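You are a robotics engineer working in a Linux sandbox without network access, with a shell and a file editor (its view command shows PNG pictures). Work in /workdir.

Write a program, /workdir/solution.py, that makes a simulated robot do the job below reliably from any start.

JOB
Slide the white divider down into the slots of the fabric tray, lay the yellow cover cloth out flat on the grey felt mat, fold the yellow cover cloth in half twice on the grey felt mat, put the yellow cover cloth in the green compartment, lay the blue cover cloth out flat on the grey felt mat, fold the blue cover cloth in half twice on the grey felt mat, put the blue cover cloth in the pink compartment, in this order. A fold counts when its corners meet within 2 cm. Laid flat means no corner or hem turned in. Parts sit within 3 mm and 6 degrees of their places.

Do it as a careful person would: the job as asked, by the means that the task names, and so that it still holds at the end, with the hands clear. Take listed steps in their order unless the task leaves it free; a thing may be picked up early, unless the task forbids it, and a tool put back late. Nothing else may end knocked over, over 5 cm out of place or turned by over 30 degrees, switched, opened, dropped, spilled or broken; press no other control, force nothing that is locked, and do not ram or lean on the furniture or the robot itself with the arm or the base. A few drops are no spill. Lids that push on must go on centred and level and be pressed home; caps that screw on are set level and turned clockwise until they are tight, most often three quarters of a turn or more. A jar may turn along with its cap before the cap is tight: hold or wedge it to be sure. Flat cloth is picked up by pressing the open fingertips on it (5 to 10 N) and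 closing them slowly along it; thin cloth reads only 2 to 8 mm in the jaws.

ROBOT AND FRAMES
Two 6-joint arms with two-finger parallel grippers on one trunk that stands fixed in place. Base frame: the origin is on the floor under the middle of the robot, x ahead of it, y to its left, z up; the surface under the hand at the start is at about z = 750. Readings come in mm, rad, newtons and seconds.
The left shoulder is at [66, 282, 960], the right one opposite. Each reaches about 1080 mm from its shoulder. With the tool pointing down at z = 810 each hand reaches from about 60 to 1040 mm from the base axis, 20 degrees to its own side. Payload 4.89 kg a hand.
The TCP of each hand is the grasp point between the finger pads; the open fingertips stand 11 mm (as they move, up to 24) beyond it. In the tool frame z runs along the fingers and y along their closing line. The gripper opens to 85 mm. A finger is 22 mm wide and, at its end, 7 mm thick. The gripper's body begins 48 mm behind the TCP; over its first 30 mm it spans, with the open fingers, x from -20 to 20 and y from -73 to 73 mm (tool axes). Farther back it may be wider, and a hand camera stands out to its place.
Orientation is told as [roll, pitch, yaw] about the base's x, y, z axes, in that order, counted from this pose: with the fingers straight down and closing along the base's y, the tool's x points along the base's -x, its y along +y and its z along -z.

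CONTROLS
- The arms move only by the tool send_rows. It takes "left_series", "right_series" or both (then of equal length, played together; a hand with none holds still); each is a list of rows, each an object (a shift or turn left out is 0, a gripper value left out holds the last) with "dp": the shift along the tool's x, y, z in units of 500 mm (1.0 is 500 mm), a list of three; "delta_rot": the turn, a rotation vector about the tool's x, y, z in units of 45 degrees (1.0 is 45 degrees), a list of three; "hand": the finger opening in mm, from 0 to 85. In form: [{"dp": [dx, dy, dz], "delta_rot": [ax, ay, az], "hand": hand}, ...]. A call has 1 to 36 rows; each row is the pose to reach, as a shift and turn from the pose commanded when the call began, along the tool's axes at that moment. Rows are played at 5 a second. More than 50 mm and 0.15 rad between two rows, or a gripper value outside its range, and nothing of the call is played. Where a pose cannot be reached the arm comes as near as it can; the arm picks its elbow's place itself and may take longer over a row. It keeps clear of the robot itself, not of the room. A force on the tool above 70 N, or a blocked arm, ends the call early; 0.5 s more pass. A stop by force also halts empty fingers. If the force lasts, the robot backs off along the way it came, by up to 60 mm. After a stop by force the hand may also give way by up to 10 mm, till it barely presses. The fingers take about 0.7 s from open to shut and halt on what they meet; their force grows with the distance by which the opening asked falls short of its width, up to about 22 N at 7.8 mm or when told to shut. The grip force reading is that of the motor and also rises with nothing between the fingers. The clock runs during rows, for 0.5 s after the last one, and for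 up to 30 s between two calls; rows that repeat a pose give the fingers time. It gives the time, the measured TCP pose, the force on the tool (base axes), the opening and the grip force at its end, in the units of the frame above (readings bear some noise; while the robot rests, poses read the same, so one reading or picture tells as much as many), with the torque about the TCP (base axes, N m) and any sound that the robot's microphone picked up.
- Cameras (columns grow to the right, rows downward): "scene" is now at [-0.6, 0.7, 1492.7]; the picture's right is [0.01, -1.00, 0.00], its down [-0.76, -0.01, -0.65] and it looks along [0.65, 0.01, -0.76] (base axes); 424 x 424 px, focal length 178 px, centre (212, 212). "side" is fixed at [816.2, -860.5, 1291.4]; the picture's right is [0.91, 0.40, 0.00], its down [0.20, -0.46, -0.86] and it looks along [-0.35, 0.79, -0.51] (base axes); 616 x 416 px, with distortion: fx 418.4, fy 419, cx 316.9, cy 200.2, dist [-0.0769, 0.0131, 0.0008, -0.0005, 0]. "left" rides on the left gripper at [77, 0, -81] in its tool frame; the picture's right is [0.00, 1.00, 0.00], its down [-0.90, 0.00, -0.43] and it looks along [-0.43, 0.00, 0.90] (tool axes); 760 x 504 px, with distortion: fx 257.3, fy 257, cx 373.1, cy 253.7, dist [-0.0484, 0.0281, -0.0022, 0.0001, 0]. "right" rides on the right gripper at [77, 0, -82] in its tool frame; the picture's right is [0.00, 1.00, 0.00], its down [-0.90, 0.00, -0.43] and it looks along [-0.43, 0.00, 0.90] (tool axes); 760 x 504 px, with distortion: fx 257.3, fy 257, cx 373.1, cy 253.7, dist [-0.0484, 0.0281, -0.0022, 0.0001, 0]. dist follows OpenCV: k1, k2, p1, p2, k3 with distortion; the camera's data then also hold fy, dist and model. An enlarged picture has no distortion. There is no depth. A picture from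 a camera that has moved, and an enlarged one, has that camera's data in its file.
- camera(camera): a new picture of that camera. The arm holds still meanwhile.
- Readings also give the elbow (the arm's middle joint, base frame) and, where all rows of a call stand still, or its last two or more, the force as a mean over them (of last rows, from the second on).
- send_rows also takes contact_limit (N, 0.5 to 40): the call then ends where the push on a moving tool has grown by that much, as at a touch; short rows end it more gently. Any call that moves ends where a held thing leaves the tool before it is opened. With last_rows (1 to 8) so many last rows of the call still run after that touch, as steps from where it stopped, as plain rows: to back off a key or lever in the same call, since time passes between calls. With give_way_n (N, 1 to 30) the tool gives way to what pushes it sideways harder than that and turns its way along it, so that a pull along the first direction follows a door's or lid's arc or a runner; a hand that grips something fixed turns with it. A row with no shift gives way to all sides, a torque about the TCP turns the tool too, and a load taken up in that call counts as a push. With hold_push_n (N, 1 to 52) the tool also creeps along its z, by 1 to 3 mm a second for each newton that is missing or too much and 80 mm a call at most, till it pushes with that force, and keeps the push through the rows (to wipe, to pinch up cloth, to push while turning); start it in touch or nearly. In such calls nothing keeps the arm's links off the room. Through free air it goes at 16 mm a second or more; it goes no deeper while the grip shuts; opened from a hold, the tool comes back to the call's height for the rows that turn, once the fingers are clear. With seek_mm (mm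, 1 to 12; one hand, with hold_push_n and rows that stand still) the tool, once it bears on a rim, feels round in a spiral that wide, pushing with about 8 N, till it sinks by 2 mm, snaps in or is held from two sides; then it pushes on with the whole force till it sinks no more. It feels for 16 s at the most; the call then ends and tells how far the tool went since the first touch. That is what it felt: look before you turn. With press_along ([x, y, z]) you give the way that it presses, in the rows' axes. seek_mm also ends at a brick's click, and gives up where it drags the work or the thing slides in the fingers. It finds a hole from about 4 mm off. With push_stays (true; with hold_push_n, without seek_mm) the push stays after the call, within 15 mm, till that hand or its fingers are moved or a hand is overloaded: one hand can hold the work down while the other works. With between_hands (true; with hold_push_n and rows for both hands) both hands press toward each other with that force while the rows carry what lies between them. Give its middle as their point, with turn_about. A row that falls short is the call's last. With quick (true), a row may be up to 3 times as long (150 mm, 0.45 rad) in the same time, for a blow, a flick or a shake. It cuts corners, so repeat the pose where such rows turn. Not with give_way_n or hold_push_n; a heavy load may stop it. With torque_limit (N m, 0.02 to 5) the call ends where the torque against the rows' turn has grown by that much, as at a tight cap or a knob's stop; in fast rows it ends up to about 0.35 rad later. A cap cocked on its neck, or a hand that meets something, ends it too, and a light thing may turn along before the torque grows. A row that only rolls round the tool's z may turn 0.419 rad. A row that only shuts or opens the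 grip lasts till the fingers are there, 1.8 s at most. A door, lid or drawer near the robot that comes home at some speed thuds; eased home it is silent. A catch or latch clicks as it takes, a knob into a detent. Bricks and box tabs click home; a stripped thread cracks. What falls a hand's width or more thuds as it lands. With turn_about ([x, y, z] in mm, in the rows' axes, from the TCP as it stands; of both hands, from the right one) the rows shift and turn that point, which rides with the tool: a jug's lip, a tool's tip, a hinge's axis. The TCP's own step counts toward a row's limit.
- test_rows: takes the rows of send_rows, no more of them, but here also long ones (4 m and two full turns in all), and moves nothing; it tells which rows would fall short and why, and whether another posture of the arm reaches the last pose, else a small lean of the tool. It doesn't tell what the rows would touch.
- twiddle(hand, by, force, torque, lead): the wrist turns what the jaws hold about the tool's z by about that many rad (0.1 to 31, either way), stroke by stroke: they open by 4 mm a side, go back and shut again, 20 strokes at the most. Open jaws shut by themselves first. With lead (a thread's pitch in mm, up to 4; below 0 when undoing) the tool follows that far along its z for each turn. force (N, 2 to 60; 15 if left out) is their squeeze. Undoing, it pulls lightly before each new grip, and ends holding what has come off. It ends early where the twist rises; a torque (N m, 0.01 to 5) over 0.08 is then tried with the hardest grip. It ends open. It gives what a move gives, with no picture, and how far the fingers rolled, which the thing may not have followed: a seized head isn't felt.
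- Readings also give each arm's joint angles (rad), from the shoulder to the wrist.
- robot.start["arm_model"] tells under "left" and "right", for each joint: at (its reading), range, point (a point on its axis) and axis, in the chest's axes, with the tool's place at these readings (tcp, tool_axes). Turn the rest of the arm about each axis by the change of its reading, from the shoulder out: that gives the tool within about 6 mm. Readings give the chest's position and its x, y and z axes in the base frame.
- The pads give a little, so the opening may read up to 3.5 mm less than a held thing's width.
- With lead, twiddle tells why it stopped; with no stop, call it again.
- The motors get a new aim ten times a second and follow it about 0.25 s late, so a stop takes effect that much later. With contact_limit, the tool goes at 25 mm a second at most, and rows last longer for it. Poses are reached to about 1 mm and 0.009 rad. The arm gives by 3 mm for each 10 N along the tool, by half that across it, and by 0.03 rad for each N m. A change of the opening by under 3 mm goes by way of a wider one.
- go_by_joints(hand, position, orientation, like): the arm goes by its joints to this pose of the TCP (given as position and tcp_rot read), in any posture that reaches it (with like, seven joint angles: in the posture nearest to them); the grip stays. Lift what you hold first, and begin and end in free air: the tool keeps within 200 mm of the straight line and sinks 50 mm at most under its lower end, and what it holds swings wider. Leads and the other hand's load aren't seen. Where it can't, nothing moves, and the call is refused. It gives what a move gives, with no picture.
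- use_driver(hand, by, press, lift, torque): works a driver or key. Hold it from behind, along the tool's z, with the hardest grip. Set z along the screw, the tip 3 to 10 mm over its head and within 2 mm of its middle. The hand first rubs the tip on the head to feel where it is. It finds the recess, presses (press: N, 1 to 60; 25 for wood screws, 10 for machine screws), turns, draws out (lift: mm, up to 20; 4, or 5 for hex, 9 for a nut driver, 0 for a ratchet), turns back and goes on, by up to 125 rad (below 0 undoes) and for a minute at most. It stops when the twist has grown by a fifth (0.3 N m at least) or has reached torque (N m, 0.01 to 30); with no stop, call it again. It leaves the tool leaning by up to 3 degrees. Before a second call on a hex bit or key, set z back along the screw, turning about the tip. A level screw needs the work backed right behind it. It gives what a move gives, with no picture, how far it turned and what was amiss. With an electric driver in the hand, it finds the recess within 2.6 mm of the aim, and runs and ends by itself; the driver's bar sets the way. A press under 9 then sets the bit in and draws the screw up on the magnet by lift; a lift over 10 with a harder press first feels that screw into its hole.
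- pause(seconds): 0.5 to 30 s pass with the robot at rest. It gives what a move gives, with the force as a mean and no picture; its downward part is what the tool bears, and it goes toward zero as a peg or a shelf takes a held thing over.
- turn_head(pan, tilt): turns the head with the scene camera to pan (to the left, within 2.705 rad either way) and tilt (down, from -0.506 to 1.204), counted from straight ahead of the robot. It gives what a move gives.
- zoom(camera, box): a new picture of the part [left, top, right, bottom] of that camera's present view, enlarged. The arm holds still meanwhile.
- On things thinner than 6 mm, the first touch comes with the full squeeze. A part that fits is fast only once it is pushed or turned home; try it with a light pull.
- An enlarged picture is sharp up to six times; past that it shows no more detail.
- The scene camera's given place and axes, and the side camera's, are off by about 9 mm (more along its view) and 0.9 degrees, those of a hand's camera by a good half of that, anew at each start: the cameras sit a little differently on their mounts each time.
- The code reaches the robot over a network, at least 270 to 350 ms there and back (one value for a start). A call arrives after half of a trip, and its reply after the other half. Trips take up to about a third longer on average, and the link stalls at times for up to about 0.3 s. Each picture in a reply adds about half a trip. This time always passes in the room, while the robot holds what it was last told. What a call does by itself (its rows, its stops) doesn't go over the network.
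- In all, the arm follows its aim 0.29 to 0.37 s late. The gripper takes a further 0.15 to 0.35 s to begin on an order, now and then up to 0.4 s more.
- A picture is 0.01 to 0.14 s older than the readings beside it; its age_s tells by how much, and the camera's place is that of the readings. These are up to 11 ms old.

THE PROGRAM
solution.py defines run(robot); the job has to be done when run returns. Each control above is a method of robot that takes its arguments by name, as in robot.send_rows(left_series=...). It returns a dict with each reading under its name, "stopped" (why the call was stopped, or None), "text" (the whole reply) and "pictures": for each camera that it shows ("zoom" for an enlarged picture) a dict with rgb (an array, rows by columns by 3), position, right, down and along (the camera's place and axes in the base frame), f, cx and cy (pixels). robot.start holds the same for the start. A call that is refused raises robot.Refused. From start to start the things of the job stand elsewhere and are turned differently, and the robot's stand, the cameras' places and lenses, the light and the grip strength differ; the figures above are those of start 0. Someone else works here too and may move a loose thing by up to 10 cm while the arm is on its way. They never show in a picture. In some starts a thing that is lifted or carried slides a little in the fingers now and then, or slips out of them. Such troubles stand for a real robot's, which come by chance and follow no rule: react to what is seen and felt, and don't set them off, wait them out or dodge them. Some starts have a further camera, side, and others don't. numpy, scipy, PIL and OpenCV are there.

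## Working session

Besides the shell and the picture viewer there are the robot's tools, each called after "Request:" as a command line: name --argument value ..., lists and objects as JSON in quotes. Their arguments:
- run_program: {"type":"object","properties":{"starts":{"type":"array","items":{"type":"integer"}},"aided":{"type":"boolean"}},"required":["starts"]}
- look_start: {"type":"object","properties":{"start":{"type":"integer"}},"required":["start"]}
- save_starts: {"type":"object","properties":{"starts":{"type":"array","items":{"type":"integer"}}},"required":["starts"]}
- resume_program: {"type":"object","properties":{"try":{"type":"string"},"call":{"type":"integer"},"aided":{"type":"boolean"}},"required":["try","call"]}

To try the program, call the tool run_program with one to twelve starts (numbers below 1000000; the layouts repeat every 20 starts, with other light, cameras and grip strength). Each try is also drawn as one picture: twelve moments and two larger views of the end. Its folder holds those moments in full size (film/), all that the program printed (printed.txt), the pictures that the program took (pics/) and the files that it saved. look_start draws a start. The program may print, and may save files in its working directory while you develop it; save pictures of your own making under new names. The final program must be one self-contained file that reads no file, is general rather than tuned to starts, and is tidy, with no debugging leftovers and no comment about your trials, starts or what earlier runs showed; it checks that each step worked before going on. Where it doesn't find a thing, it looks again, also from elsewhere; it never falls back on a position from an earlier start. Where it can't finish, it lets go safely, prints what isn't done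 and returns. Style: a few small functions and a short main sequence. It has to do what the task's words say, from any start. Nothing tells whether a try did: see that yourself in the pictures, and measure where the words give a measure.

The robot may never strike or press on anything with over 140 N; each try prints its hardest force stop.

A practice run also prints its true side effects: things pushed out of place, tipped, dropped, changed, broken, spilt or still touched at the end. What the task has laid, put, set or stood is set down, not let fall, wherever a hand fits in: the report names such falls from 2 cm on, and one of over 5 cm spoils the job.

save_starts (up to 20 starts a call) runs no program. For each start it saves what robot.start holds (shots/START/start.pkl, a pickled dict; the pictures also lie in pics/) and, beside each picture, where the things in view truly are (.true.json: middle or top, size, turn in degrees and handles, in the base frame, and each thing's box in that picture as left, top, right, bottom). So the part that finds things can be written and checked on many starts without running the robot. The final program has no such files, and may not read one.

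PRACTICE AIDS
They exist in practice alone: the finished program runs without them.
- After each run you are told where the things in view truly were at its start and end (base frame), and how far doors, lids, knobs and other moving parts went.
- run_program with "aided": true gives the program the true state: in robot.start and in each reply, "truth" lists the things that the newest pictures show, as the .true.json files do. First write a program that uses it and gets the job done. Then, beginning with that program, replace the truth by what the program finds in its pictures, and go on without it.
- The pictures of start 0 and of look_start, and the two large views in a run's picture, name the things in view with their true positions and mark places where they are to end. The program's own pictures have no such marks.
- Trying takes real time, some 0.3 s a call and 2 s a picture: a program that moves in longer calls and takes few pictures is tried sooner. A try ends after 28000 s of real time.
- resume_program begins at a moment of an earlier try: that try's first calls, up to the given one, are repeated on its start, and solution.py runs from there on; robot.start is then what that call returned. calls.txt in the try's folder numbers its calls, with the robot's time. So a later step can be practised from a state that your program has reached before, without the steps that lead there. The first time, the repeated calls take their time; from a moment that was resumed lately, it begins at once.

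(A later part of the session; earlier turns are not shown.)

```bash
cd /workdir; cat src/50_fold.py src/60_main.py; cat dev/hooks.py dev/restore.py dev/t.sh dev/build.sh
```

```text
# ---------------------------------------------------------------- folding and stowing

HALF_SIDE = CLOTH_SIDE / 2
FIRST_OPENING = 40.0
SECOND_OPENING = 64.0
STACK_PINCH = (24.0, 64.0)
TWO_LAYERS = 3.0
FOLD_LEAN = -6.0
FOLD_TILT = 45.0
UNDERLAP = 9.0


def edge_point(outline, start, way):
    """Where the outline is met on the way out from a point within it."""
    ahead = outline[(outline - start) @ way > 0]
    near_line = ahead[np.abs((ahead - start) @ across(way)) < 25]
    return start + way * np.median((near_line - start) @ way)


def tilted(angles, toward, degrees):
    """Tool angles with the hand's body tipped that far in a direction."""
    tilt = Rotation.from_rotvec(np.radians(degrees) * xyz(across(toward), 0))
    return (tilt * Rotation.from_euler("xyz", angles, degrees=True)).as_euler("xyz", degrees=True)


def trail(arms, ends, z, way, hang, tilt):
    """Lets that length of cloth hang, brushes its hems backward on the mat and lays it down."""
    runs = np.cumsum([0, 15, 1.1 * (hang - 41), 110])

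    def back(run):
        height = np.interp(run, runs, [14, 15, hang - 25, hang + 10])
        return {hand: tips_at(xy - run * way, z + height, tilted(angles, way, np.interp(run, runs, [tilt, tilt, tilt / 2, 0])))
                for hand, (xy, angles) in ends.items()}
    top = raised(back(runs[-1]), 12)
    rows = [back(runs[-1] * (1 - share)) for share in (*eased(runs[-1] / 14), 1)]
    if not (arms.move({hand: Pose(xyz(arms.commanded[hand].pos, pose.pos[2])) for hand, pose in top.items()}, speed=100)
            or arms.move(top, back(runs[-1]), speed=120, rest=3)):
        arms.play({hand: [row[hand] for row in rows] for hand in ends})
    arms.let_go(ends, 22)


def drape(arms, mat, starts, line, way, thinnest=0.0, tilt=0.0):
    """Lifts the cloth by its middle line so that the halves hang together, and lays it down so."""
    if not pinch(arms, starts) or arms.opening("left") < thinnest:
        put_back(arms, starts)
        return False
    span = fingertips(starts["left"])[:2] - fingertips(starts["right"])[:2]
    middle, turn = mat.centre + 95 * way, aim(wrap(bearing(line) - bearing(span)))
    ends = {hand: (middle + OUTWARD[hand] * (np.linalg.norm(span) - 2) / 2 * line, pose.angles + turn)
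            for hand, pose in starts.items()}
    trail(arms, ends, mat.z, way, HALF_SIDE - starts["left"].grip / 2 - 3, tilt)
    return True


def is_rectangle(outline, size, mat):
    """Whether the outline is a rectangle of about that size on the mat, with no layer far astray."""
    box = fit_box(outline, mat.z)
    excess = np.sort(Box.around(outline, mat.z).size) - np.sort(size)
    return (excess.min() > -12 and excess.max() < 14 and shortfalls(outline, box).max() < 13
            and mat.outside(outline).max() < 0)


def fold_once(arms, eyes, colour, outline):
    """Halves the cloth along a line that runs away from the robot; its open edge comes to the left."""
    mat = eyes.mat
    quad = quad_of(outline)
    near, *_, far = sorted((quad + np.roll(quad, 1, 0)) / 2, key=lambda middle: middle[0])
    line = unit(far - near)
    middle = (near + far) / 2 + UNDERLAP / 2 * across(line)
    starts = {hand: tips_at(edge_point(outline, middle, OUTWARD[hand] * line) - 13 * OUTWARD[hand] * line,
                            mat.z + 4, aim(bearing(line)), FIRST_OPENING) for hand in HANDS}
    drape(arms, mat, starts, heading(0), heading(-90))
    outline = find_cloth(eyes, colour, mat.centre)
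    return outline if is_rectangle(outline, (CLOTH_SIDE, HALF_SIDE), mat) else None


def fold_again(arms, eyes, colour, outline):
    """Halves the halved cloth crosswise; the left hand has to take both layers of the open edge."""
    mat = eyes.mat
    for opening in (SECOND_OPENING, 72.0, 80.0):
        box = fit_box(outline, mat.z).facing(90)
        line = box.axes[0]
        starts = {hand: tips_at(edge_point(outline, box.centre, OUTWARD[hand] * line) - depth * OUTWARD[hand] * line,
                                mat.z + 6, aim(box.yaw - 90 - 90 * OUTWARD[hand], FOLD_LEAN), opening)
                  for hand, depth in zip(HANDS, (12, 13))}
        folded = drape(arms, mat, starts, heading(90), heading(180), TWO_LAYERS, FOLD_TILT)
        outline = find_cloth(eyes, colour, mat.centre)
        if folded:
            return outline if is_rectangle(outline, (HALF_SIDE, HALF_SIDE), mat) else None
        if not is_rectangle(outline, (CLOTH_SIDE, HALF_SIDE), mat):
            break
    return None


def stow(arms, eyes, colour, outline, floor):
    """Takes the folded cloth by its four loose corners and lays it into the compartment along a diagonal."""
    mat, hand = eyes.mat, hand_for(floor.centre)
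    box = fit_box(outline, mat.z)
    tip = max(box.corners, key=lambda corner: (corner - box.centre) @ heading(45))
    inward = unit(box.centre - tip)
    start = {hand: tips_at(tip + STACK_PINCH[0] * inward, mat.z + 9, aim(wrap(bearing(inward), 180)), STACK_PINCH[1])}
    if not pinch(arms, start, lift=30):
        put_back(arms, start)
        return False
    way = heading(wrap(floor.yaw + 45, 90, bearing(-inward)))
    angles = aim(wrap(bearing(way), 180, start[hand].angles[2]))
    hang = np.sqrt(2) * HALF_SIDE - STACK_PINCH[0]

    def over(run, height):
        return tips_at(floor.centre + run * way, FLOOR_Z + height, angles)

    clear = start[hand].shifted(xyz(130 * inward, 250))._replace(grip=0)
    arms.move({hand: clear.shifted(-80 * UP)}, {hand: clear}, {hand: over(-100, 250)}, speed=120, rest=3)
    arms.move({hand: over(-100, hang + 8)}, speed=100, rest=1)
    arms.play({hand: [over(176 * t - 100, 14 + (hang - 6) * (1 - t) * (1 + 0.4 * t)) for t in (*eased(16), 1)]})
    arms.let_go([hand], 24)
    outline = find_cloth(eyes, colour, floor.centre, FLOOR_Z + 10)
    return floor.outside(outline).max() < 12 and area(outline) > 0.7 * HALF_SIDE ** 2


def put_away(arms, eyes, tray, colour, compartment):
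    """Flattens, folds and stows one cloth, beginning again wherever a step has not worked."""
    near = None
    for _ in range(6):
        outline = lay_flat(arms, eyes, tray.box, colour, near)
        near = eyes.mat.centre
        for fold in (fold_once, fold_again):
            outline = None if outline is None else fold(arms, eyes, colour, outline)
        if outline is not None and stow(arms, eyes, colour, outline, tray.floors[compartment]):
            return
    raise Failed(f"the {colour} cloth could not be folded and stowed")


# ---------------------------------------------------------------- the job

def run(robot):
    arms = Arms(robot)
    eyes = Eyes(arms)
    tray = find_tray(eyes)
    fit_divider(arms, eyes, tray.box)
    put_away(arms, eyes, tray, "yellow", "green")
    put_away(arms, eyes, tray, "blue", "pink")
    arms.move({hand: parked(hand) for hand in HANDS})

# ======================= development only =======================
import os, time, pickle, json, functools
_T0 = time.time()
_LOG = open("log.txt", "w", buffering=1)
_S = dict(now=0, n=0, reply=None, view=None, pic=0, step="")


def log(*a):
    print(f"{_S['now']:5.0f} #{_S['n']}", *a, file=_LOG)


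def start_no():
    return int(os.getcwd().rsplit("start", 1)[1].split("_")[0])


def run_no():
    return int(os.path.basename(os.getcwd()).split("_")[0])


def truth(name):
    for t in (_S["reply"] or {}).get("truth") or []:
        if t["name"].startswith(name):
            return t


class Logged:
    """Robot wrapper that logs every stop and refusal."""
    def __init__(self, robot):
        self._r = robot; self.start = robot.start; self.Refused = robot.Refused
    def __getattr__(self, name):
        f = getattr(self._r, name)
        def call(**kw):
            _S["n"] += 1
            r = f(**kw)
            _S["now"] = r.get("time", _S["now"])
            if name in ("zoom", "camera"):
                _S["reply"] = r
            if name != "test_rows":
                extra = [l for l in r["text"].split("\n") if not l.startswith(("time", "left_", "right_", "chest", "head", "left joints", "right joints"))]
                if r.get("stopped") or (extra and name not in ("camera", "zoom")):
                    txt = ' | '.join(extra)
                    if "as much as was asked" not in txt and (r.get("stopped") or not txt.startswith("stops so far") or "|" in txt):
                        log(f"!! {txt[:120]} w={r['left_grip_width']},{r['right_grip_width']}")
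            return r
        return call


def guarded(fn):
    def run(robot):
        import traceback
        try:
            fn(Logged(robot))
            log("END")
        except Exception:
            log("EXC", traceback.format_exc())
    return run


def picture(view, region, tag, marks=(), tc=None, size=460):
    plan = Plan(view, region, region.size[0] / size)
    im = np.ascontiguousarray(np.clip(plan.rgb, 0, 255).astype(np.uint8)[:size, :size, ::-1])
    def px(p):
        q = (region.local(p) + region.size / 2) / plan.step
        return int(round(q[1])), int(round(q[0]))
    for c in marks:
        cv2.line(im, px(c.tip), px(c.tip + 16 * c.inward), (255, 255, 0), 1)
        cv2.putText(im, f"{trueness(c):.1f}", px(c.tip - 14 * c.inward + [3, -10]), 0, 0.45, (255, 255, 0), 1)
    for i, p in enumerate([] if tc is None else tc):
        cv2.circle(im, px(p[:2]), 4, (255, 0, 255), 1)
    _S["pic"] += 1
    cv2.putText(im, f"{start_no()}.{_S['pic']} {tag}", (4, 20), 0, 0.7, (0, 0, 255), 2)
    cv2.imwrite(f"v{_S['pic']:02d}.jpg", im, [cv2.IMWRITE_JPEG_QUALITY, 93])


def wrapped(name, after=None, before=None, owner=None):
    fn = getattr(owner, name) if owner else globals()[name]
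    @functools.wraps(fn)
    def w(*a, **k):
        if before: before(*a, **k)
        r = fn(*a, **k)
        if after: after(r, *a, **k)
        return r
    setattr(owner, name, w) if owner else globals().__setitem__(name, w)


def rnd(x, n=0):
    return str(np.round(x, n).astype(int if n == 0 else float).tolist()).replace(" ", "")


def _seen(o, eyes, colour, near=None, z=None):
    t = truth(colour); tc = None if t is None else np.array(t["own_corners"])
    box = fit_box(o, 0); A = area(o) / CLOTH_SIDE ** 2; step = _S["step"]
    msg = f"SEEN v{_S['pic'] + 1} {colour} after {step} A={A:.2f}"
    if A > 0.8:
        q = quad_of(o); msg += f" sh{rnd(distance(q[:, None], o).min(1))} {rnd(distance(q, np.roll(q, 1, 0)))}"
    elif step in ("fold1", "fold2", "stow"):
        msg += f" box{rnd(box.size)} around{rnd(Box.around(o, 0).size)} short{rnd(shortfalls(o, box))} dent{box.outside(o).min():.0f}"
    if t:
        D = distance(tc[:, None], tc)
        msg += f" | open {t['lies_open']} top {t['top_z']:.0f}"
        if step == "fold1": msg += f" GAPS {rnd(np.sort(np.diag(np.roll(D, 1, 1)))[:2])}"
        elif step in ("fold2", "stow"): msg += f" SPREAD {D.max():.0f} flat{distance(tc[:, None, :2], tc[:, :2]).max():.0f} {rnd(tc - [*tc[:, :2].mean(0), 750])}"
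        elif A > 0.8:
            q = quad_of(o); order = distance(q[:, None], tc[:, :2]).argmin(1)
            msg += f" err{rnd(distance(q, tc[order, :2]))} z{rnd(tc[order, 2] - 754)}"
    log(msg)
    small = step in ("fold2", "stow") and A < 0.35
    region = square(o.mean(0), 240, 756) if small else square(eyes.mat.centre if eyes.mat.outside(o.mean(0)) < 0 else o.mean(0), 460, 756)
    picture(_S["view"], region, f"{step} {A:.2f}", [] if step in ("fold1", "fold2", "stow") else corners_of(o), tc)
    with open(f"v{_S['pic']:02d}.pkl", "wb") as f:
        pickle.dump(dict(o=o, tc=tc, step=step, colour=colour), f)


def _step(tag):
    return lambda *a, **k: _S.update(step=tag)


def _pinched(ok, arms, poses, *a, **k):
    log("PINCH", _S["step"], ok, *[f"{h[0]}{rnd(p.pos[:2])}y{p.angles[2]:.0f}o{p.grip:.0f} w{arms.opening(h)} g{arms.readings[h + '_grasp_force']:.0f}" for h, p in poses.items()])


wrapped("zoom", lambda v, *a, **k: _S.update(view=v), owner=Eyes)
wrapped("find_cloth", _seen)
wrapped("pinch", _pinched)
wrapped("stretch", lambda g, arms: log(f"STRETCH {g:.0f} w", arms.opening("left"), arms.opening("right")))
for _n, _t in (("draw", "draw"), ("smooth", "iron"), ("spread", "spread"), ("fold_once", "fold1"), ("fold_again", "fold2"), ("stow", "stow")):
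    wrapped(_n, before=_step(_t), after=(lambda r, *a, _t=_t, **k: log("RESULT", _t, r is not None and r is not False)) if _t[0] == "f" or _t == "stow" else None)
wrapped("lay_flat", before=_step("start"), after=lambda *a, **k: log("FLAT"))
wrapped("find_tray", lambda t, eyes: log("TRAY", rnd(t.box.centre, 1), round(t.box.yaw, 2), [rnd(f.size, 1) for f in t.floors.values()], "mat", rnd(eyes.mat.centre, 1), round(eyes.mat.z, 1), "true", (truth("fabric") or {}).get("centre")))
wrapped("find_stand", lambda s, *a: log("STAND", rnd(s.centre, 1), round(s.yaw, 1), rnd(s.size, 1), "true", [(truth("white") or {}).get(k) for k in ("centre", "yaw")]))
wrapped("held_offset", lambda o, arms, *a: log("OFFSET", rnd(o, 1), "w", arms.opening("right")))
wrapped("slide_in", lambda r, arms, hand, slot: log("SLID", r, rnd(arms.pose(hand).pos - slot.pos, 1), arms.readings[hand + "_contact_force"]))
wrapped("divider_is_home", lambda r, *a: log("HOME", r))

import glob
from PIL import Image

def load_picture(path):
    d = json.load(open(path[:-3] + "json")); d["rgb"] = np.asarray(Image.open(path).convert("RGB"))
    return d

def restored_eyes(arms, run):
    folder = f"/workdir/runs/{run}"
    eyes = Eyes.__new__(Eyes); eyes.arms, eyes.robot = arms, arms and arms.robot
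    cache = folder + "/eyes.pkl"
    if not os.path.exists(cache):
        mat = find_mat(View(load_picture(folder + "/pics/000_scene.png"))); mounts, gains = {}, {}
        for hand in HANDS:
            pics = [load_picture(f) for f in sorted(glob.glob(f"{folder}/pics/*_{hand}.png"))[1:6]]
            mounts[hand], mat = fit_mount(pics, mat)
            grey = np.median(Plan(View(pics[-1], mounts[hand]), mat.sized(300, 300), step=4.0).rgb.reshape(-1, 3), axis=0)
            gains[hand] = grey.mean() / grey
        pickle.dump((mounts, gains, tuple(mat)), open(cache, "wb"))
    eyes.mounts, eyes.gains, mat = pickle.load(open(cache, "rb")); eyes.mat = Box(*mat)
    return eyes


def snap(arms, camera, box, tag):
    im = np.ascontiguousarray(np.asarray(arms.robot.zoom(camera=camera, box=list(box))["pictures"]["zoom"]["rgb"])[..., ::-1])
    h, w = im.shape[:2]; m = min(h, w)
    im = cv2.resize(im[(h - m) // 2:(h + m) // 2, (w - m) // 2:(w + m) // 2], (460, 460))
    _S["pic"] += 1
    cv2.putText(im, f"{start_no()}.{_S['pic']} {tag}", (4, 20), 0, 0.7, (0, 0, 255), 2)
    cv2.imwrite(f"v{_S['pic']:02d}.jpg", im)


def side_snap(arms, point, half, tag):
    if "side" not in _S:
        _S["side"] = View(load_picture(glob.glob(f"/workdir/runs/03*_start{start_no()}/pics/000_side.png")[0]))
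    v = _S["side"]; c = v.pixels(np.array(point, float)); r = half * v.focal[0] / distance(point, v.pos)
    snap(arms, "side", [int(c[0] - 1.48 * r), int(c[1] - r), int(c[0] + 1.48 * r), int(c[1] + r)], tag)


def saved_outline(run, number):
    return pickle.load(open(f"/workdir/runs/{run}/v{number:02d}.pkl", "rb"))["o"]
#!/bin/bash
# t.sh FILE 'dict(...), dict(...)' : one parameter set for each of the next runs
cd /workdir; N=$(ls runs | tail -1 | cut -c1-3); echo "BASE = $((10#$N + 1))
PARAMS = [$2]" > dev/p.py; dev/build.sh dev/restore.py dev/g4.py dev/$1.py dev/p.py
#!/bin/bash
cd /workdir; cat src/[1-8]*.py dev/hooks.py "$@" > solution.py; python3 -m py_compile solution.py
```

```bash
cd /workdir; cat src/30_divider.py; cat dev/g4.py dev/g6.py dev/g7.py dev/f3.py; cat dev/last.sh dev/logs.sh dev/pick.py dev/data.py
```

```text
# ---------------------------------------------------------------- the tray and the divider

FLOOR_COLOURS = {"green": Colour(125, 45, 0.07, 0.6), "pink": Colour(338, 27, 0.07, 0.6)}
WOOD = Colour(29, 13, 0.27, 0.8)
FLOOR_SIZE = np.array([174.0, 171.0])
FLOOR_Z = TABLE.z + 7
TRAY_SIZE = (364.0, 188.0)
RIM_Z = TABLE.z + 40
STAND_SIZE = np.array([90.0, 40.0])
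STAND_Z = TABLE.z + 20
DIVIDER_LENGTH = 174.0
DIVIDER_TOP = TABLE.z + 52
GRIP_ABOVE_TOP = 4.0
DIVIDER_GRIP_Z = DIVIDER_TOP + GRIP_ABOVE_TOP

Tray = namedtuple("Tray", "box floors")


def tray_in(view, region=TABLE, step=2.0, tolerance=0.25):
    plan = Plan(view, region._replace(z=FLOOR_Z), step)
    floors = {name: best_box(plan, [plan.mask(colour)], FLOOR_SIZE, 5, tolerance)
              for name, colour in FLOOR_COLOURS.items()}
    if None in floors.values():
        return None
    green, pink = floors["green"].centre, floors["pink"].centre
    return Tray(Box((green + pink) / 2, np.array(TRAY_SIZE), bearing(green - pink), FLOOR_Z), floors)


def find_tray(eyes):
    """The tray with its two floors, measured from straight above."""
    tray = None
    for half in (140, 140, 170, 200):
        centre = (tray or eyes.search(tray_in, "tray")).box.centre
        tray = tray_in(eyes.look(centre, half), square(centre, 480, FLOOR_Z), 0.7, 0.05)
        if tray and distance(tray.box.centre, centre) < 25:
            return tray
    raise Failed("the tray could not be measured")


def stand_in(view, tray, region=TABLE, step=2.0):
    plan = Plan(view, region._replace(z=STAND_Z), step)
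    wood = plan.mask(WOOD) & (plan.val > 0.18) & (tray.outside(plan.grid) > 8)
    return best_box(plan, [wood], STAND_SIZE - [0, 8], 13, tolerance=0.4)


def find_stand(eyes, tray):
    """The stand in which the divider waits, measured from straight above."""
    stand = None
    for _ in range(5):
        centre = (stand or eyes.search(lambda view: stand_in(view, tray), "divider's stand", tray.centre)).centre
        stand = stand_in(eyes.look(centre, 110), tray, square(centre, 300, STAND_Z), 0.5)
        if stand and distance(stand.centre, centre) < 16 and distance(stand.size, STAND_SIZE) < 4:
            return stand
    raise Failed("the divider's stand could not be measured")


def take_divider(arms, eyes, hand, tray):
    for _ in range(4):
        stand = find_stand(eyes, tray)
        grasp = Pose(xyz(stand.centre, DIVIDER_GRIP_Z), aim(wrap(stand.yaw, 180)), 40)
        arms.move_exactly({hand: grasp.shifted(35 * UP)})
        if not arms.move({hand: grasp}, speed=25, contact_limit=5):
            arms.move({hand: Pose(grip=0)}, rest=3)
            arms.move({hand: Pose(grasp.pos + 50 * UP)}, speed=80)
            if arms.holds(hand):
                return
        arms.let_go([hand], 40)
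    raise Failed("the divider could not be picked up")


def held_offset(arms, eyes, hand, slot):
    """How far the held divider's middle is from the fingers, seen by its end against the dark mat."""
    end_way = -heading(slot.angles[2])
    spot = eyes.mat.point(np.clip(eyes.mat.local(slot.pos[:2]), -MAT_SIZE / 2 + 30, MAT_SIZE / 2 - 30))
    arms.move({hand: Pose(xyz(spot - end_way * DIVIDER_LENGTH / 2, slot.pos[2] + 50), slot.angles)}, speed=150, rest=2)
    view, tcp = eyes.zoom(hand, [223, 0, 523, 200]), arms.pose(hand).pos
    starts, z = tcp[:2] + end_way * DIVIDER_LENGTH / 2 + np.outer([-1, 0, 1], across(end_way)), tcp[2] - GRIP_ABOVE_TOP
    reach = max((reach for reach in range(4, 17) if view.shows(starts + reach * end_way, z)), default=3)
    ends, drops = steps_along(view, starts, end_way, z, reach, lambda rgb: -brightening(rgb))
    if not arms.holds(hand) or not len(ends) or np.median(drops) < 0.008:
        raise Failed("the divider is no longer in the hand")
    return end_way * np.median((ends - starts.mean(0)) @ end_way)


def slide_in(arms, hand, slot):
    """Lowers the divider at the slot, then round about it, until it goes all the way down."""
    along = heading(slot.angles[2])
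    for lengthwise, sideways in ((0, 0), (2, 0), (-2, 0), (0, 2.5), (0, -2.5), (4, 0), (-4, 0)):
        pose = slot.shifted(xyz(lengthwise * along + sideways * across(along), 0))
        arms.move_exactly({hand: pose.shifted(42 * UP)})
        arms.move({hand: pose.shifted(-4 * UP)}, speed=20, contact_limit=5)
        if arms.pose(hand).pos[2] < slot.pos[2] + 15:
            return True
        arms.move({hand: Pose(xyz(arms.commanded[hand].pos, slot.pos[2] + 46))}, speed=50)
    return False


def divider_is_home(arms, hand, slot):
    """Feels for the divider's top edge with the shut fingertips."""
    top = tips_at(slot.pos[:2], DIVIDER_TOP, slot.angles)
    arms.move({hand: top.shifted(35 * UP)}, rest=2)
    arms.move({hand: top.shifted(10 * UP)}, speed=60)
    touched = arms.move({hand: top.shifted(-6 * UP)}, speed=12, contact_limit=5)
    height = arms.pose(hand).pos[2] - top.pos[2]
    arms.move({hand: top.shifted(70 * UP)})
    return bool(touched) and abs(height) < 3


def fit_divider(arms, eyes, tray):
    hand = hand_for(tray.centre)
    take_divider(arms, eyes, hand, tray)
    yaw = wrap(tray.yaw + 90, 180, bearing(tray.centre - eyes.mat.centre))
    slot = Pose(xyz(tray.centre, DIVIDER_GRIP_Z), aim(yaw))
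    for _ in range(3):
        if slide_in(arms, hand, slot.shifted(-xyz(held_offset(arms, eyes, hand, slot), 0))):
            arms.let_go([hand])
            if divider_is_home(arms, hand, slot):
                return
            break
    raise Failed("the divider did not go down into the slots")

def gather(arms, eyes, colour, outline, depth, opening):
    mat, hand = eyes.mat, "right"
    box = fit_box(outline, mat.z)
    tip = max(box.corners, key=lambda corner: (corner - box.centre) @ heading(135))
    inward = unit(box.centre - tip)
    start = {hand: tips_at(tip + depth * inward, mat.z + 9, aim(wrap(bearing(inward), 180)), opening)}
    arms.move({**raised(start, 80), "left": parked("left")}); arms.move_exactly(raised(start, 25), 2.0); arms.move(start, speed=100)
    shut_on_cloth(arms, start)
    log("GATHER w", arms.opening(hand))
    arms.move({hand: Pose(arms.commanded[hand].pos + 5 * UP)})
    arms.let_go([hand])
    return find_cloth(eyes, colour, box.centre)

def _trail_log(arms, *a):
    log("TRAIL", *[f"{h[0]} w{arms.opening(h)} g{arms.readings[h + '_grasp_force']:.0f}" for h in HANDS])
wrapped("let_go", before=lambda arms, *a: _S["step"].startswith("fold") and _trail_log(arms), owner=Arms)

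def pat(arms, mat, xy, yaw, force, rows, hand=None, z=6, opening=0):
    hand = hand or hand_for(xy)
    pose = tips_at(xy, mat.z + z, aim(wrap(yaw, 180)), opening)
    arms.move({hand: pose.shifted(45 * UP), other(hand): parked(other(hand))})
    arms.move({hand: pose}, speed=80)
    arms.play({hand: [pose] * rows}, hold_push_n=force)
    log("PAT", rnd(xy), "z", round(arms.pose(hand).pos[2] - pose.pos[2] + z, 1), arms.readings[hand + "_contact_force"])
    arms.move({hand: pose.shifted(60 * UP)}, speed=100)

def corners_now(arms, colour, tag, pic=True):
    if pic: snap(arms, "left", [213, 130, 533, 400], tag)
    else: arms.robot.zoom(camera="left", box=[100, 30, 660, 400])
    tc = np.array(truth(colour)["own_corners"]); p = arms.pose("left")
    tip = p.pos + 24 * tool_axes(p.angles)[:, 2]
    log("CORNERS", tag, "tip", rnd(tip), rnd(tc - tip))

def watched_trail(colour):
    def trail(arms, ends, way, hang):
        runs = np.cumsum([0, 15, 1.1 * (hang - 39), 110])
        rises = [0, 2, hang - 37, hang - 2]
        def back(run):
            return {hand: pose.shifted(xyz(-run * way, np.interp(run, runs, rises))) for hand, pose in ends.items()}
        top = raised(back(runs[-1]), 12)
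        corners_now(arms, colour, "pinched")
        arms.move({hand: Pose(xyz(arms.commanded[hand].pos, pose.pos[2])) for hand, pose in top.items()}, speed=100)
        arms.move(top, speed=120, rest=3)
        corners_now(arms, colour, "hang")
        arms.move(back(runs[-1]), speed=120)
        arms.move(back(runs[2]), speed=70); corners_now(arms, colour, "brushed")
        arms.move(back(runs[1]), ends, speed=70); corners_now(arms, colour, "laid")
        arms.let_go(ends); corners_now(arms, colour, "released")
    return trail

def jog(arms, eyes, colour, outline, width):
    mat, hand = eyes.mat, "left"
    box = fit_box(outline, mat.z)
    tip = max(box.corners, key=lambda corner: (corner - box.centre) @ heading(135))
    inward = unit(box.centre - tip)
    pose = tips_at(tip + 18 * inward, mat.z + 3, aim(wrap(bearing(inward), 180)), 84)
    arms.move({hand: pose.shifted(60 * UP), "right": parked("right")}); arms.move_exactly({hand: pose.shifted(25 * UP)}, 1.5); arms.move({hand: pose}, speed=100)
    arms.play({hand: [pose] * 5}, hold_push_n=3)
    z = arms.pose(hand).pos[2] - tip_reach(84)
    rows = [tips_at(pose.pos[:2], z - 0.5, pose.angles, w) for w in (*np.arange(78, width, -6), width, width, width)]
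    arms.play({hand: rows})
    log("JOG", width, arms.opening(hand), round(z - mat.z, 1), arms.readings["left_contact_force"])
    arms.move({hand: Pose(arms.commanded[hand].pos + 3 * UP, grip=width + 8)}, rest=1)
    arms.move({hand: Pose(arms.commanded[hand].pos + 70 * UP)})
    return find_cloth(eyes, colour, box.centre)

def _held(ok, arms, poses, *a, **k):
    if _S["step"] == "fold2":
        snap(arms, "left", [253, 170, 493, 370], "pinched")
        tc = np.array(truth(_S["colour"])["own_corners"]); tip = arms.pose("left").pos
        log("SLIP", rnd(tc - [tip[0], tip[1], 750]))
wrapped("pinch", _held)
wrapped("fold_once", lambda o, arms, eyes, colour, *a: (_S.update(colour=colour), log("HALF", rnd(np.array(truth(colour)["own_corners"]) - [625, 0, 750]))))

@guarded
def run(robot):
    globals().update(PARAMS[run_no() - BASE])
    k = start_no(); arms = Arms(robot); eyes = restored_eyes(arms, f"035_start{k}"); mat = eyes.mat
    colour = ["yellow", "blue"][k % 2]
    outline = saved_outline(f"035_start{k}", {2: 7, 11: 6, 3: 8, 4: 6, 0: 8, 1: 6}[k])
    outline = fold_once(arms, eyes, colour, outline)
    fold_again(arms, eyes, colour, outline)

def squeeze(arms, hands, widths, force, shift=None):
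    base = dict(arms.commanded)
    arms.play({h: [base[h]._replace(grip=w) for w in widths] for h in hands}, hold_push_n=force)

def settle(arms, hands):
    arms.play({h: [arms.commanded[h]] * 7 for h in hands}, hold_push_n=FORCE)
    h = hands[0]
    log("PRESS", h, rnd(arms.pose(h).angles, 1), rnd(arms.readings[h + '_contact_force'], 1), rnd(tool_axes(arms.commanded[h].angles).T @ np.array(arms.readings[h + "_torque"]), 2))

def report(arms, colour, tc0, tag):
    arms.robot.zoom(camera="left", box=[100, 30, 660, 400])
    tc = np.array(truth(colour)["own_corners"]); tip = arms.pose("left").pos
    log("SLIP", tag, "x", rnd(np.abs(tc[:, 0] - tip[0])), "y", rnd(tc[:, 1] - tc0[:, 1]), "w", arms.opening("left"), arms.readings["left_grasp_force"], arms.opening("right"))

@guarded
def run(robot):
    globals().update(PARAMS[run_no() - BASE])
    k = start_no(); arms = Arms(robot); eyes = restored_eyes(arms, f"035_start{k}"); mat = eyes.mat
    colour = ["yellow", "blue"][k % 2]
    d = pickle.load(open(STATE[k], "rb")); outline, tc0 = d["o"], d["tc"]; _S["step"] = "fold2"
    box = fit_box(outline, mat.z).facing(90); line = box.axes[0]
    starts = {hand: tips_at(edge_point(outline, box.centre, OUTWARD[hand] * line) - depth * OUTWARD[hand] * line,
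                            mat.z + 6, aim(box.yaw - 90 - 90 * OUTWARD[hand], lean), OPEN)
              for hand, depth, lean in zip(HANDS, (DEPTH, 13), (LEAN, -6))}
    arms.move(raised(starts, 80)); arms.move_exactly(raised(starts, 25), 1.0)
    shut = [OPEN] * 3 + list(np.arange(OPEN - STEP, 19, -STEP)) + [0, 0]
    if MODE == "spine":
        arms.move({"right": starts["right"]}, speed=100); settle(arms, ["right"]); squeeze(arms, ["right"], shut, FORCE)
        arms.move({"right": starts["right"].shifted(35 * UP)._replace(grip=0), "left": starts["left"]}, speed=80)
        settle(arms, ["left"]); squeeze(arms, ["left"], shut, FORCE)
    elif MODE == "steps":
        arms.move(starts, speed=100); settle(arms, HANDS)
        for w in (52, 40, 28, 16, 8, 0):
            squeeze(arms, HANDS, [w + 5 * (w > 8), w, w], FORCE); report(arms, colour, tc0, f"at {w}")
            snap(arms, "left", [293, 210, 453, 340], f"{w}")
    else:
        arms.move(starts, speed=100); settle(arms, HANDS); squeeze(arms, HANDS, shut, FORCE)
    if MODE == "twice":
        squeeze(arms, HANDS, [8, 16, 24, 32, 40, 48, 56, OPEN, OPEN, OPEN], 5)
        report(arms, colour, tc0, "opened")
        squeeze(arms, HANDS, shut, FORCE)
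    arms.move({hand: pose.shifted(45 * UP)._replace(grip=0) for hand, pose in starts.items()}, speed=100, rest=2)
    report(arms, colour, tc0, f"{MODE} o{OPEN} f{FORCE} s{STEP} d{DEPTH} l{LEAN}")
    if LAY:
        span = starts["left"].pos[:2] - starts["right"].pos[:2]; way = heading(0)
        middle, turn = mat.centre + 95 * way, aim(wrap(90 - bearing(span)))
        ends = {hand: Pose(xyz(middle + OUTWARD[hand] * (np.linalg.norm(span) - 3) / 2 * heading(90), pose.pos[2] + 10),
                           pose.angles + turn, 0) for hand, pose in starts.items()}
        trail(arms, ends, way, HALF_SIDE - OPEN / 2 - 3)
        o = find_cloth(eyes, colour, mat.centre)
        for w in JOG:
            o = jog(arms, eyes, colour, o, w)
        side_snap(arms, xyz(o.mean(0), 760), 80, "end")

JOG = ()
STATE = {2: "/workdir/runs/049_start2/v01.pkl"}
MODE, OPEN, FORCE, STEP, DEPTH, LEAN, LAY = "plain", 64, 7.5, 10, 10, -6, 0

@guarded
def run(robot):
    global UNDERLAP, FOLD_TILT, SECOND_OPENING, SHAKE
    k = start_no()
    UNDERLAP, FOLD_TILT, SECOND_OPENING, SHAKE = 0, [0, 30][k // 2 % 2], [56, 64, 74][k % 3], k // 4 % 3 > 0
    log("PARAMS", FOLD_TILT, SECOND_OPENING, SHAKE)
    arms = Arms(robot)
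    eyes = Eyes(arms)
    tray = find_tray(eyes)
    colour = ["yellow", "blue"][k % 2]
    def limit(*a, **kw):
        if _S["now"] > 470: raise Failed("dev time limit")
    wrapped("spread", before=limit); wrapped("draw", before=limit)
    outline = lay_flat(arms, eyes, tray.box, colour)
    outline = fold_once(arms, eyes, colour, outline)
    fold_again(arms, eyes, colour, outline)
#!/bin/bash
# last.sh N SIZE COLS : logs and pictures of the last N runs
cd /workdir; D=$(ls -d runs/* | tail -$1); for d in $D; do echo $d; grep -v "END" $d/log.txt | cut -c7-220; done; python3 dev/pick.py $2 $3 $(for d in $D; do ls $d/v*.jpg; done); date
#!/bin/bash
cd /workdir; for d in $(ls -d runs/* | tail -$1); do echo ${d#runs/}; grep -v "END\|TRAIL\|RESULT" $d/log.txt | cut -c7-200; done; date
import sys, glob, cv2, numpy as np
# pick.py SIZE COLS file...
size, cols = int(sys.argv[1]), int(sys.argv[2])
ims=[cv2.imread(f) for f in sys.argv[3:]]
ims=[cv2.resize(i,(size,int(size*ims[0].shape[0]/ims[0].shape[1])),interpolation=cv2.INTER_AREA) for i in ims]
ims+=[np.zeros_like(ims[0])]*(-len(ims)%cols)
cv2.imwrite("dev/m.png",np.vstack([np.hstack(ims[i:i+cols]) for i in range(0,len(ims),cols)]))
import sys,glob,re,json
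# data.py RUN [regex of lines to show] [starts]
run=sys.argv[1]; pat=sys.argv[2] if len(sys.argv)>2 else None
for d in sorted(glob.glob(f"runs/{run}_start*"), key=lambda d: int(re.search(r"start(\d+)", d).group(1))):
    k=d.split("start")[1]
    if len(sys.argv)>3 and k not in sys.argv[3].split(","): continue
    L=open(d+"/log.txt").read().strip().split("\n")
    seq=[]
    for l in L:
        m=re.search(r"after (\w+) A=([\d.]+)",l)
        if m: seq.append({"start":"@","fold1":"F","fold2":"G","stow":"T"}.get(m.group(1),m.group(1)[0])+m.group(2).replace("0.","").replace("1.","1"))
        elif "FLAT" in l: seq.append("FLAT")
        elif "RESULT" in l: seq.append("ok" if "True" in l else "NO")
    print(k+":", " ".join(seq), "|", L[-1][-60:])
    for l in L:
        if pat and re.search(pat,l): print("    ",re.sub(r"^ *\d+ (#\d+) (SEEN|PINCH)?|yellow after|blue after","\\1",l)[:190])
```

```bash
cd /workdir; for k in 3 4 8; do echo "== $k"; grep -E "SEEN" runs/059_start$k/log.txt | cut -c1-200 | tail -9; done; for k in 0 2 6 9 10 11; do grep -E "after fold" runs/059_start$k/log.txt | cut -c1-220; done; python3 dev/pick.py 400 4 $(for k in 0 2 6 9 10 11; do ls runs/059_start$k/v*.jpg | tail -2; done)
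```

```text
== 3
  219 #85 SEEN v5 blue after spread A=0.64 | open 0.63 top 785
  261 #99 SEEN v6 blue after spread A=0.64 | open 0.64 top 778
  301 #112 SEEN v7 blue after draw A=0.52 | open 0.52 top 787
  342 #126 SEEN v8 blue after spread A=0.71 | open 0.7 top 792
  384 #140 SEEN v9 blue after spread A=0.86 sh[2,2,9,1] [258,278,212,274] | open 0.85 top 784 err[3,58,11,2] z[5,8,1,11]
  410 #150 SEEN v10 blue after iron A=0.87 sh[3,4,7,1] [265,275,228,274] | open 0.86 top 779 err[2,52,9,1] z[1,6,1,3]
  449 #164 SEEN v11 blue after spread A=0.95 sh[5,4,1,4] [265,281,267,260] | open 0.96 top 769 err[5,9,6,1] z[1,15,1,12]
  476 #174 SEEN v12 blue after iron A=1.00 sh[3,4,8,3] [276,278,278,278] | open 1.0 top 767 err[3,6,15,7] z[1,12,1,10]
  502 #184 SEEN v13 blue after iron A=1.01 sh[3,8,2,2] [280,278,278,277] | open 1.0 top 765 err[4,15,5,3] z[9,1,8,1]
== 4
  227 #87 SEEN v5 yellow after spread A=0.91 sh[2,0,8,4] [248,269,262,273] | open 0.91 top 782 err[12,9,10,3] z[1,13,1,1]
  254 #97 SEEN v6 yellow after iron A=0.99 sh[6,1,10,3] [277,280,272,272] | open 0.99 top 763 err[7,2,18,3] z[1,3,1,1]
  282 #107 SEEN v7 yellow after iron A=0.99 sh[4,1,10,3] [275,280,276,273] | open 1.0 top 760 err[5,1,18,1] z[1,1,1,1]
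  325 #121 SEEN v8 yellow after spread A=0.96 sh[6,0,12,3] [274,275,262,275] | open 0.97 top 769 err[7,2,20,2] z[1,1,1,1]
  352 #131 SEEN v9 yellow after iron A=1.00 sh[2,1,10,4] [277,281,276,274] | open 0.99 top 760 err[3,1,17,2] z[1,1,1,1]
  379 #141 SEEN v10 yellow after iron A=1.00 sh[2,1,10,3] [279,279,274,275] | open 1.0 top 760 err[2,1,16,2] z[1,1,1,1]
  424 #156 SEEN v11 yellow after spread A=0.96 sh[4,2,9,4] [272,269,264,277] | open 0.96 top 771 err[5,5,12,2] z[1,1,1,1]
  451 #166 SEEN v12 yellow after iron A=1.00 sh[4,2,8,3] [276,281,275,274] | open 1.0 top 764 err[4,1,13,1] z[1,1,1,1]
  478 #176 SEEN v13 yellow after iron A=1.00 sh[3,1,8,3] [278,278,276,275] | open 1.0 top 762 err[3,1,15,1] z[1,1,1,1]
== 8
  277 #102 SEEN v6 yellow after spread A=0.92 sh[3,3,19,3] [269,272,239,277] | open 0.94 top 779 err[3,1,44,4] z[1,1,1,9]
  304 #112 SEEN v7 yellow after iron A=0.97 sh[5,7,1,3] [276,269,269,279] | open 0.98 top 765 err[4,17,1,2] z[2,1,6,1]
  331 #122 SEEN v8 yellow after iron A=1.00 sh[3,12,1,0] [273,277,279,277] | open 0.99 top 762 err[3,19,1,1] z[2,1,5,1]
  376 #137 SEEN v9 yellow after spread A=0.97 sh[5,11,4,2] [270,279,275,267] | open 0.98 top 768 err[2,16,3,4] z[2,1,10,1]
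  404 #147 SEEN v10 yellow after iron A=0.99 sh[2,9,2,1] [276,275,275,279] | open 1.0 top 764 err[0,12,3,0] z[1,1,7,1]
  431 #157 SEEN v11 yellow after iron A=1.00 sh[1,2,10,1] [277,275,279,279] | open 1.0 top 763 err[1,3,16,1] z[1,1,1,4]
  475 #171 SEEN v12 yellow after spread A=0.96 sh[5,9,3,3] [268,279,269,268] | open 0.97 top 767 err[3,13,4,6] z[1,1,4,3]
  503 #181 SEEN v13 yellow after iron A=1.00 sh[2,9,2,2] [276,276,277,277] | open 1.0 top 764 err[0,13,4,4] z[2,1,3,1]
  530 #191 SEEN v14 yellow after iron A=1.00 sh[3,10,2,2] [277,277,277,280] | open 1.0 top 764 err[2,14,5,3] z[2,1,3,1]
  516 #182 SEEN v14 yellow after fold1 A=0.50 box[276,139] around[280,143] short[3,4,0,0] dent-5 | open 0.5 top 768 GAPS [4,19]
  561 #196 SEEN v16 yellow after fold2 A=0.31 box[172,154] around[186,174] short[35,4,20,25] dent-33 | open 0.32 top 781 SPREAD 93 flat93 [[-14,28,6],[10,-31,5],[25,-38,13],[-22,42,13]]
  436 #153 SEEN v11 yellow after fold1 A=0.49 box[275,136] around[280,141] short[4,6,1,2] dent-6 | open 0.5 top 770 GAPS [4,10]
  476 #167 SEEN v13 yellow after fold2 A=0.27 box[143,144] around[164,147] short[11,3,6,3] dent-7 | open 0.27 top 775 SPREAD 53 flat53 [[24,-24,10],[-3,6,10],[-14,12,12],[-6,6,9]]
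  256 #95 SEEN v6 yellow after fold1 A=0.51 box[277,140] around[282,143] short[3,4,0,0] dent-3 | open 0.52 top 766 GAPS [4,6]
  295 #109 SEEN v8 yellow after fold2 A=0.30 box[148,152] around[178,175] short[15,1,19,4] dent-15 | open 0.3 top 784 SPREAD 103 flat102 [[6,33,8],[-12,46,14],[-28,-34,5],[35,-45,20]]
  287 #110 SEEN v7 blue after fold1 A=0.51 box[280,141] around[283,144] short[6,1,1,1] dent-5 | open 0.53 top 768 GAPS [7,13]
  326 #123 SEEN v9 blue after fold2 A=0.29 box[145,153] around[158,155] short[5,4,10,10] dent-15 | open 0.29 top 776 SPREAD 32 flat29 [[12,4,5],[-3,11,18],[-13,2,5],[5,-17,5]]
  245 #93 SEEN v6 yellow after fold1 A=0.51 box[279,140] around[282,143] short[3,4,1,1] dent-2 | open 0.52 top 768 GAPS [2,6]
  289 #107 SEEN v8 yellow after fold2 A=0.27 box[149,139] around[155,141] short[11,1,5,8] dent-8 | open 0.27 top 785 SPREAD 29 flat28 [[-4,4,13],[-13,9,11],[6,-7,5],[11,-6,5]]
  257 #94 SEEN v6 blue after fold1 A=0.51 box[279,140] around[284,143] short[7,6,1,1] dent-5 | open 0.5 top 773 GAPS [13,21]
  301 #108 SEEN v8 blue after fold2 A=0.27 box[151,140] around[155,146] short[14,1,3,8] dent-11 | open 0.28 top 782 SPREAD 32 flat32 [[10,-4,6],[-7,1,22],[-12,14,10],[9,-10,5]]
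```

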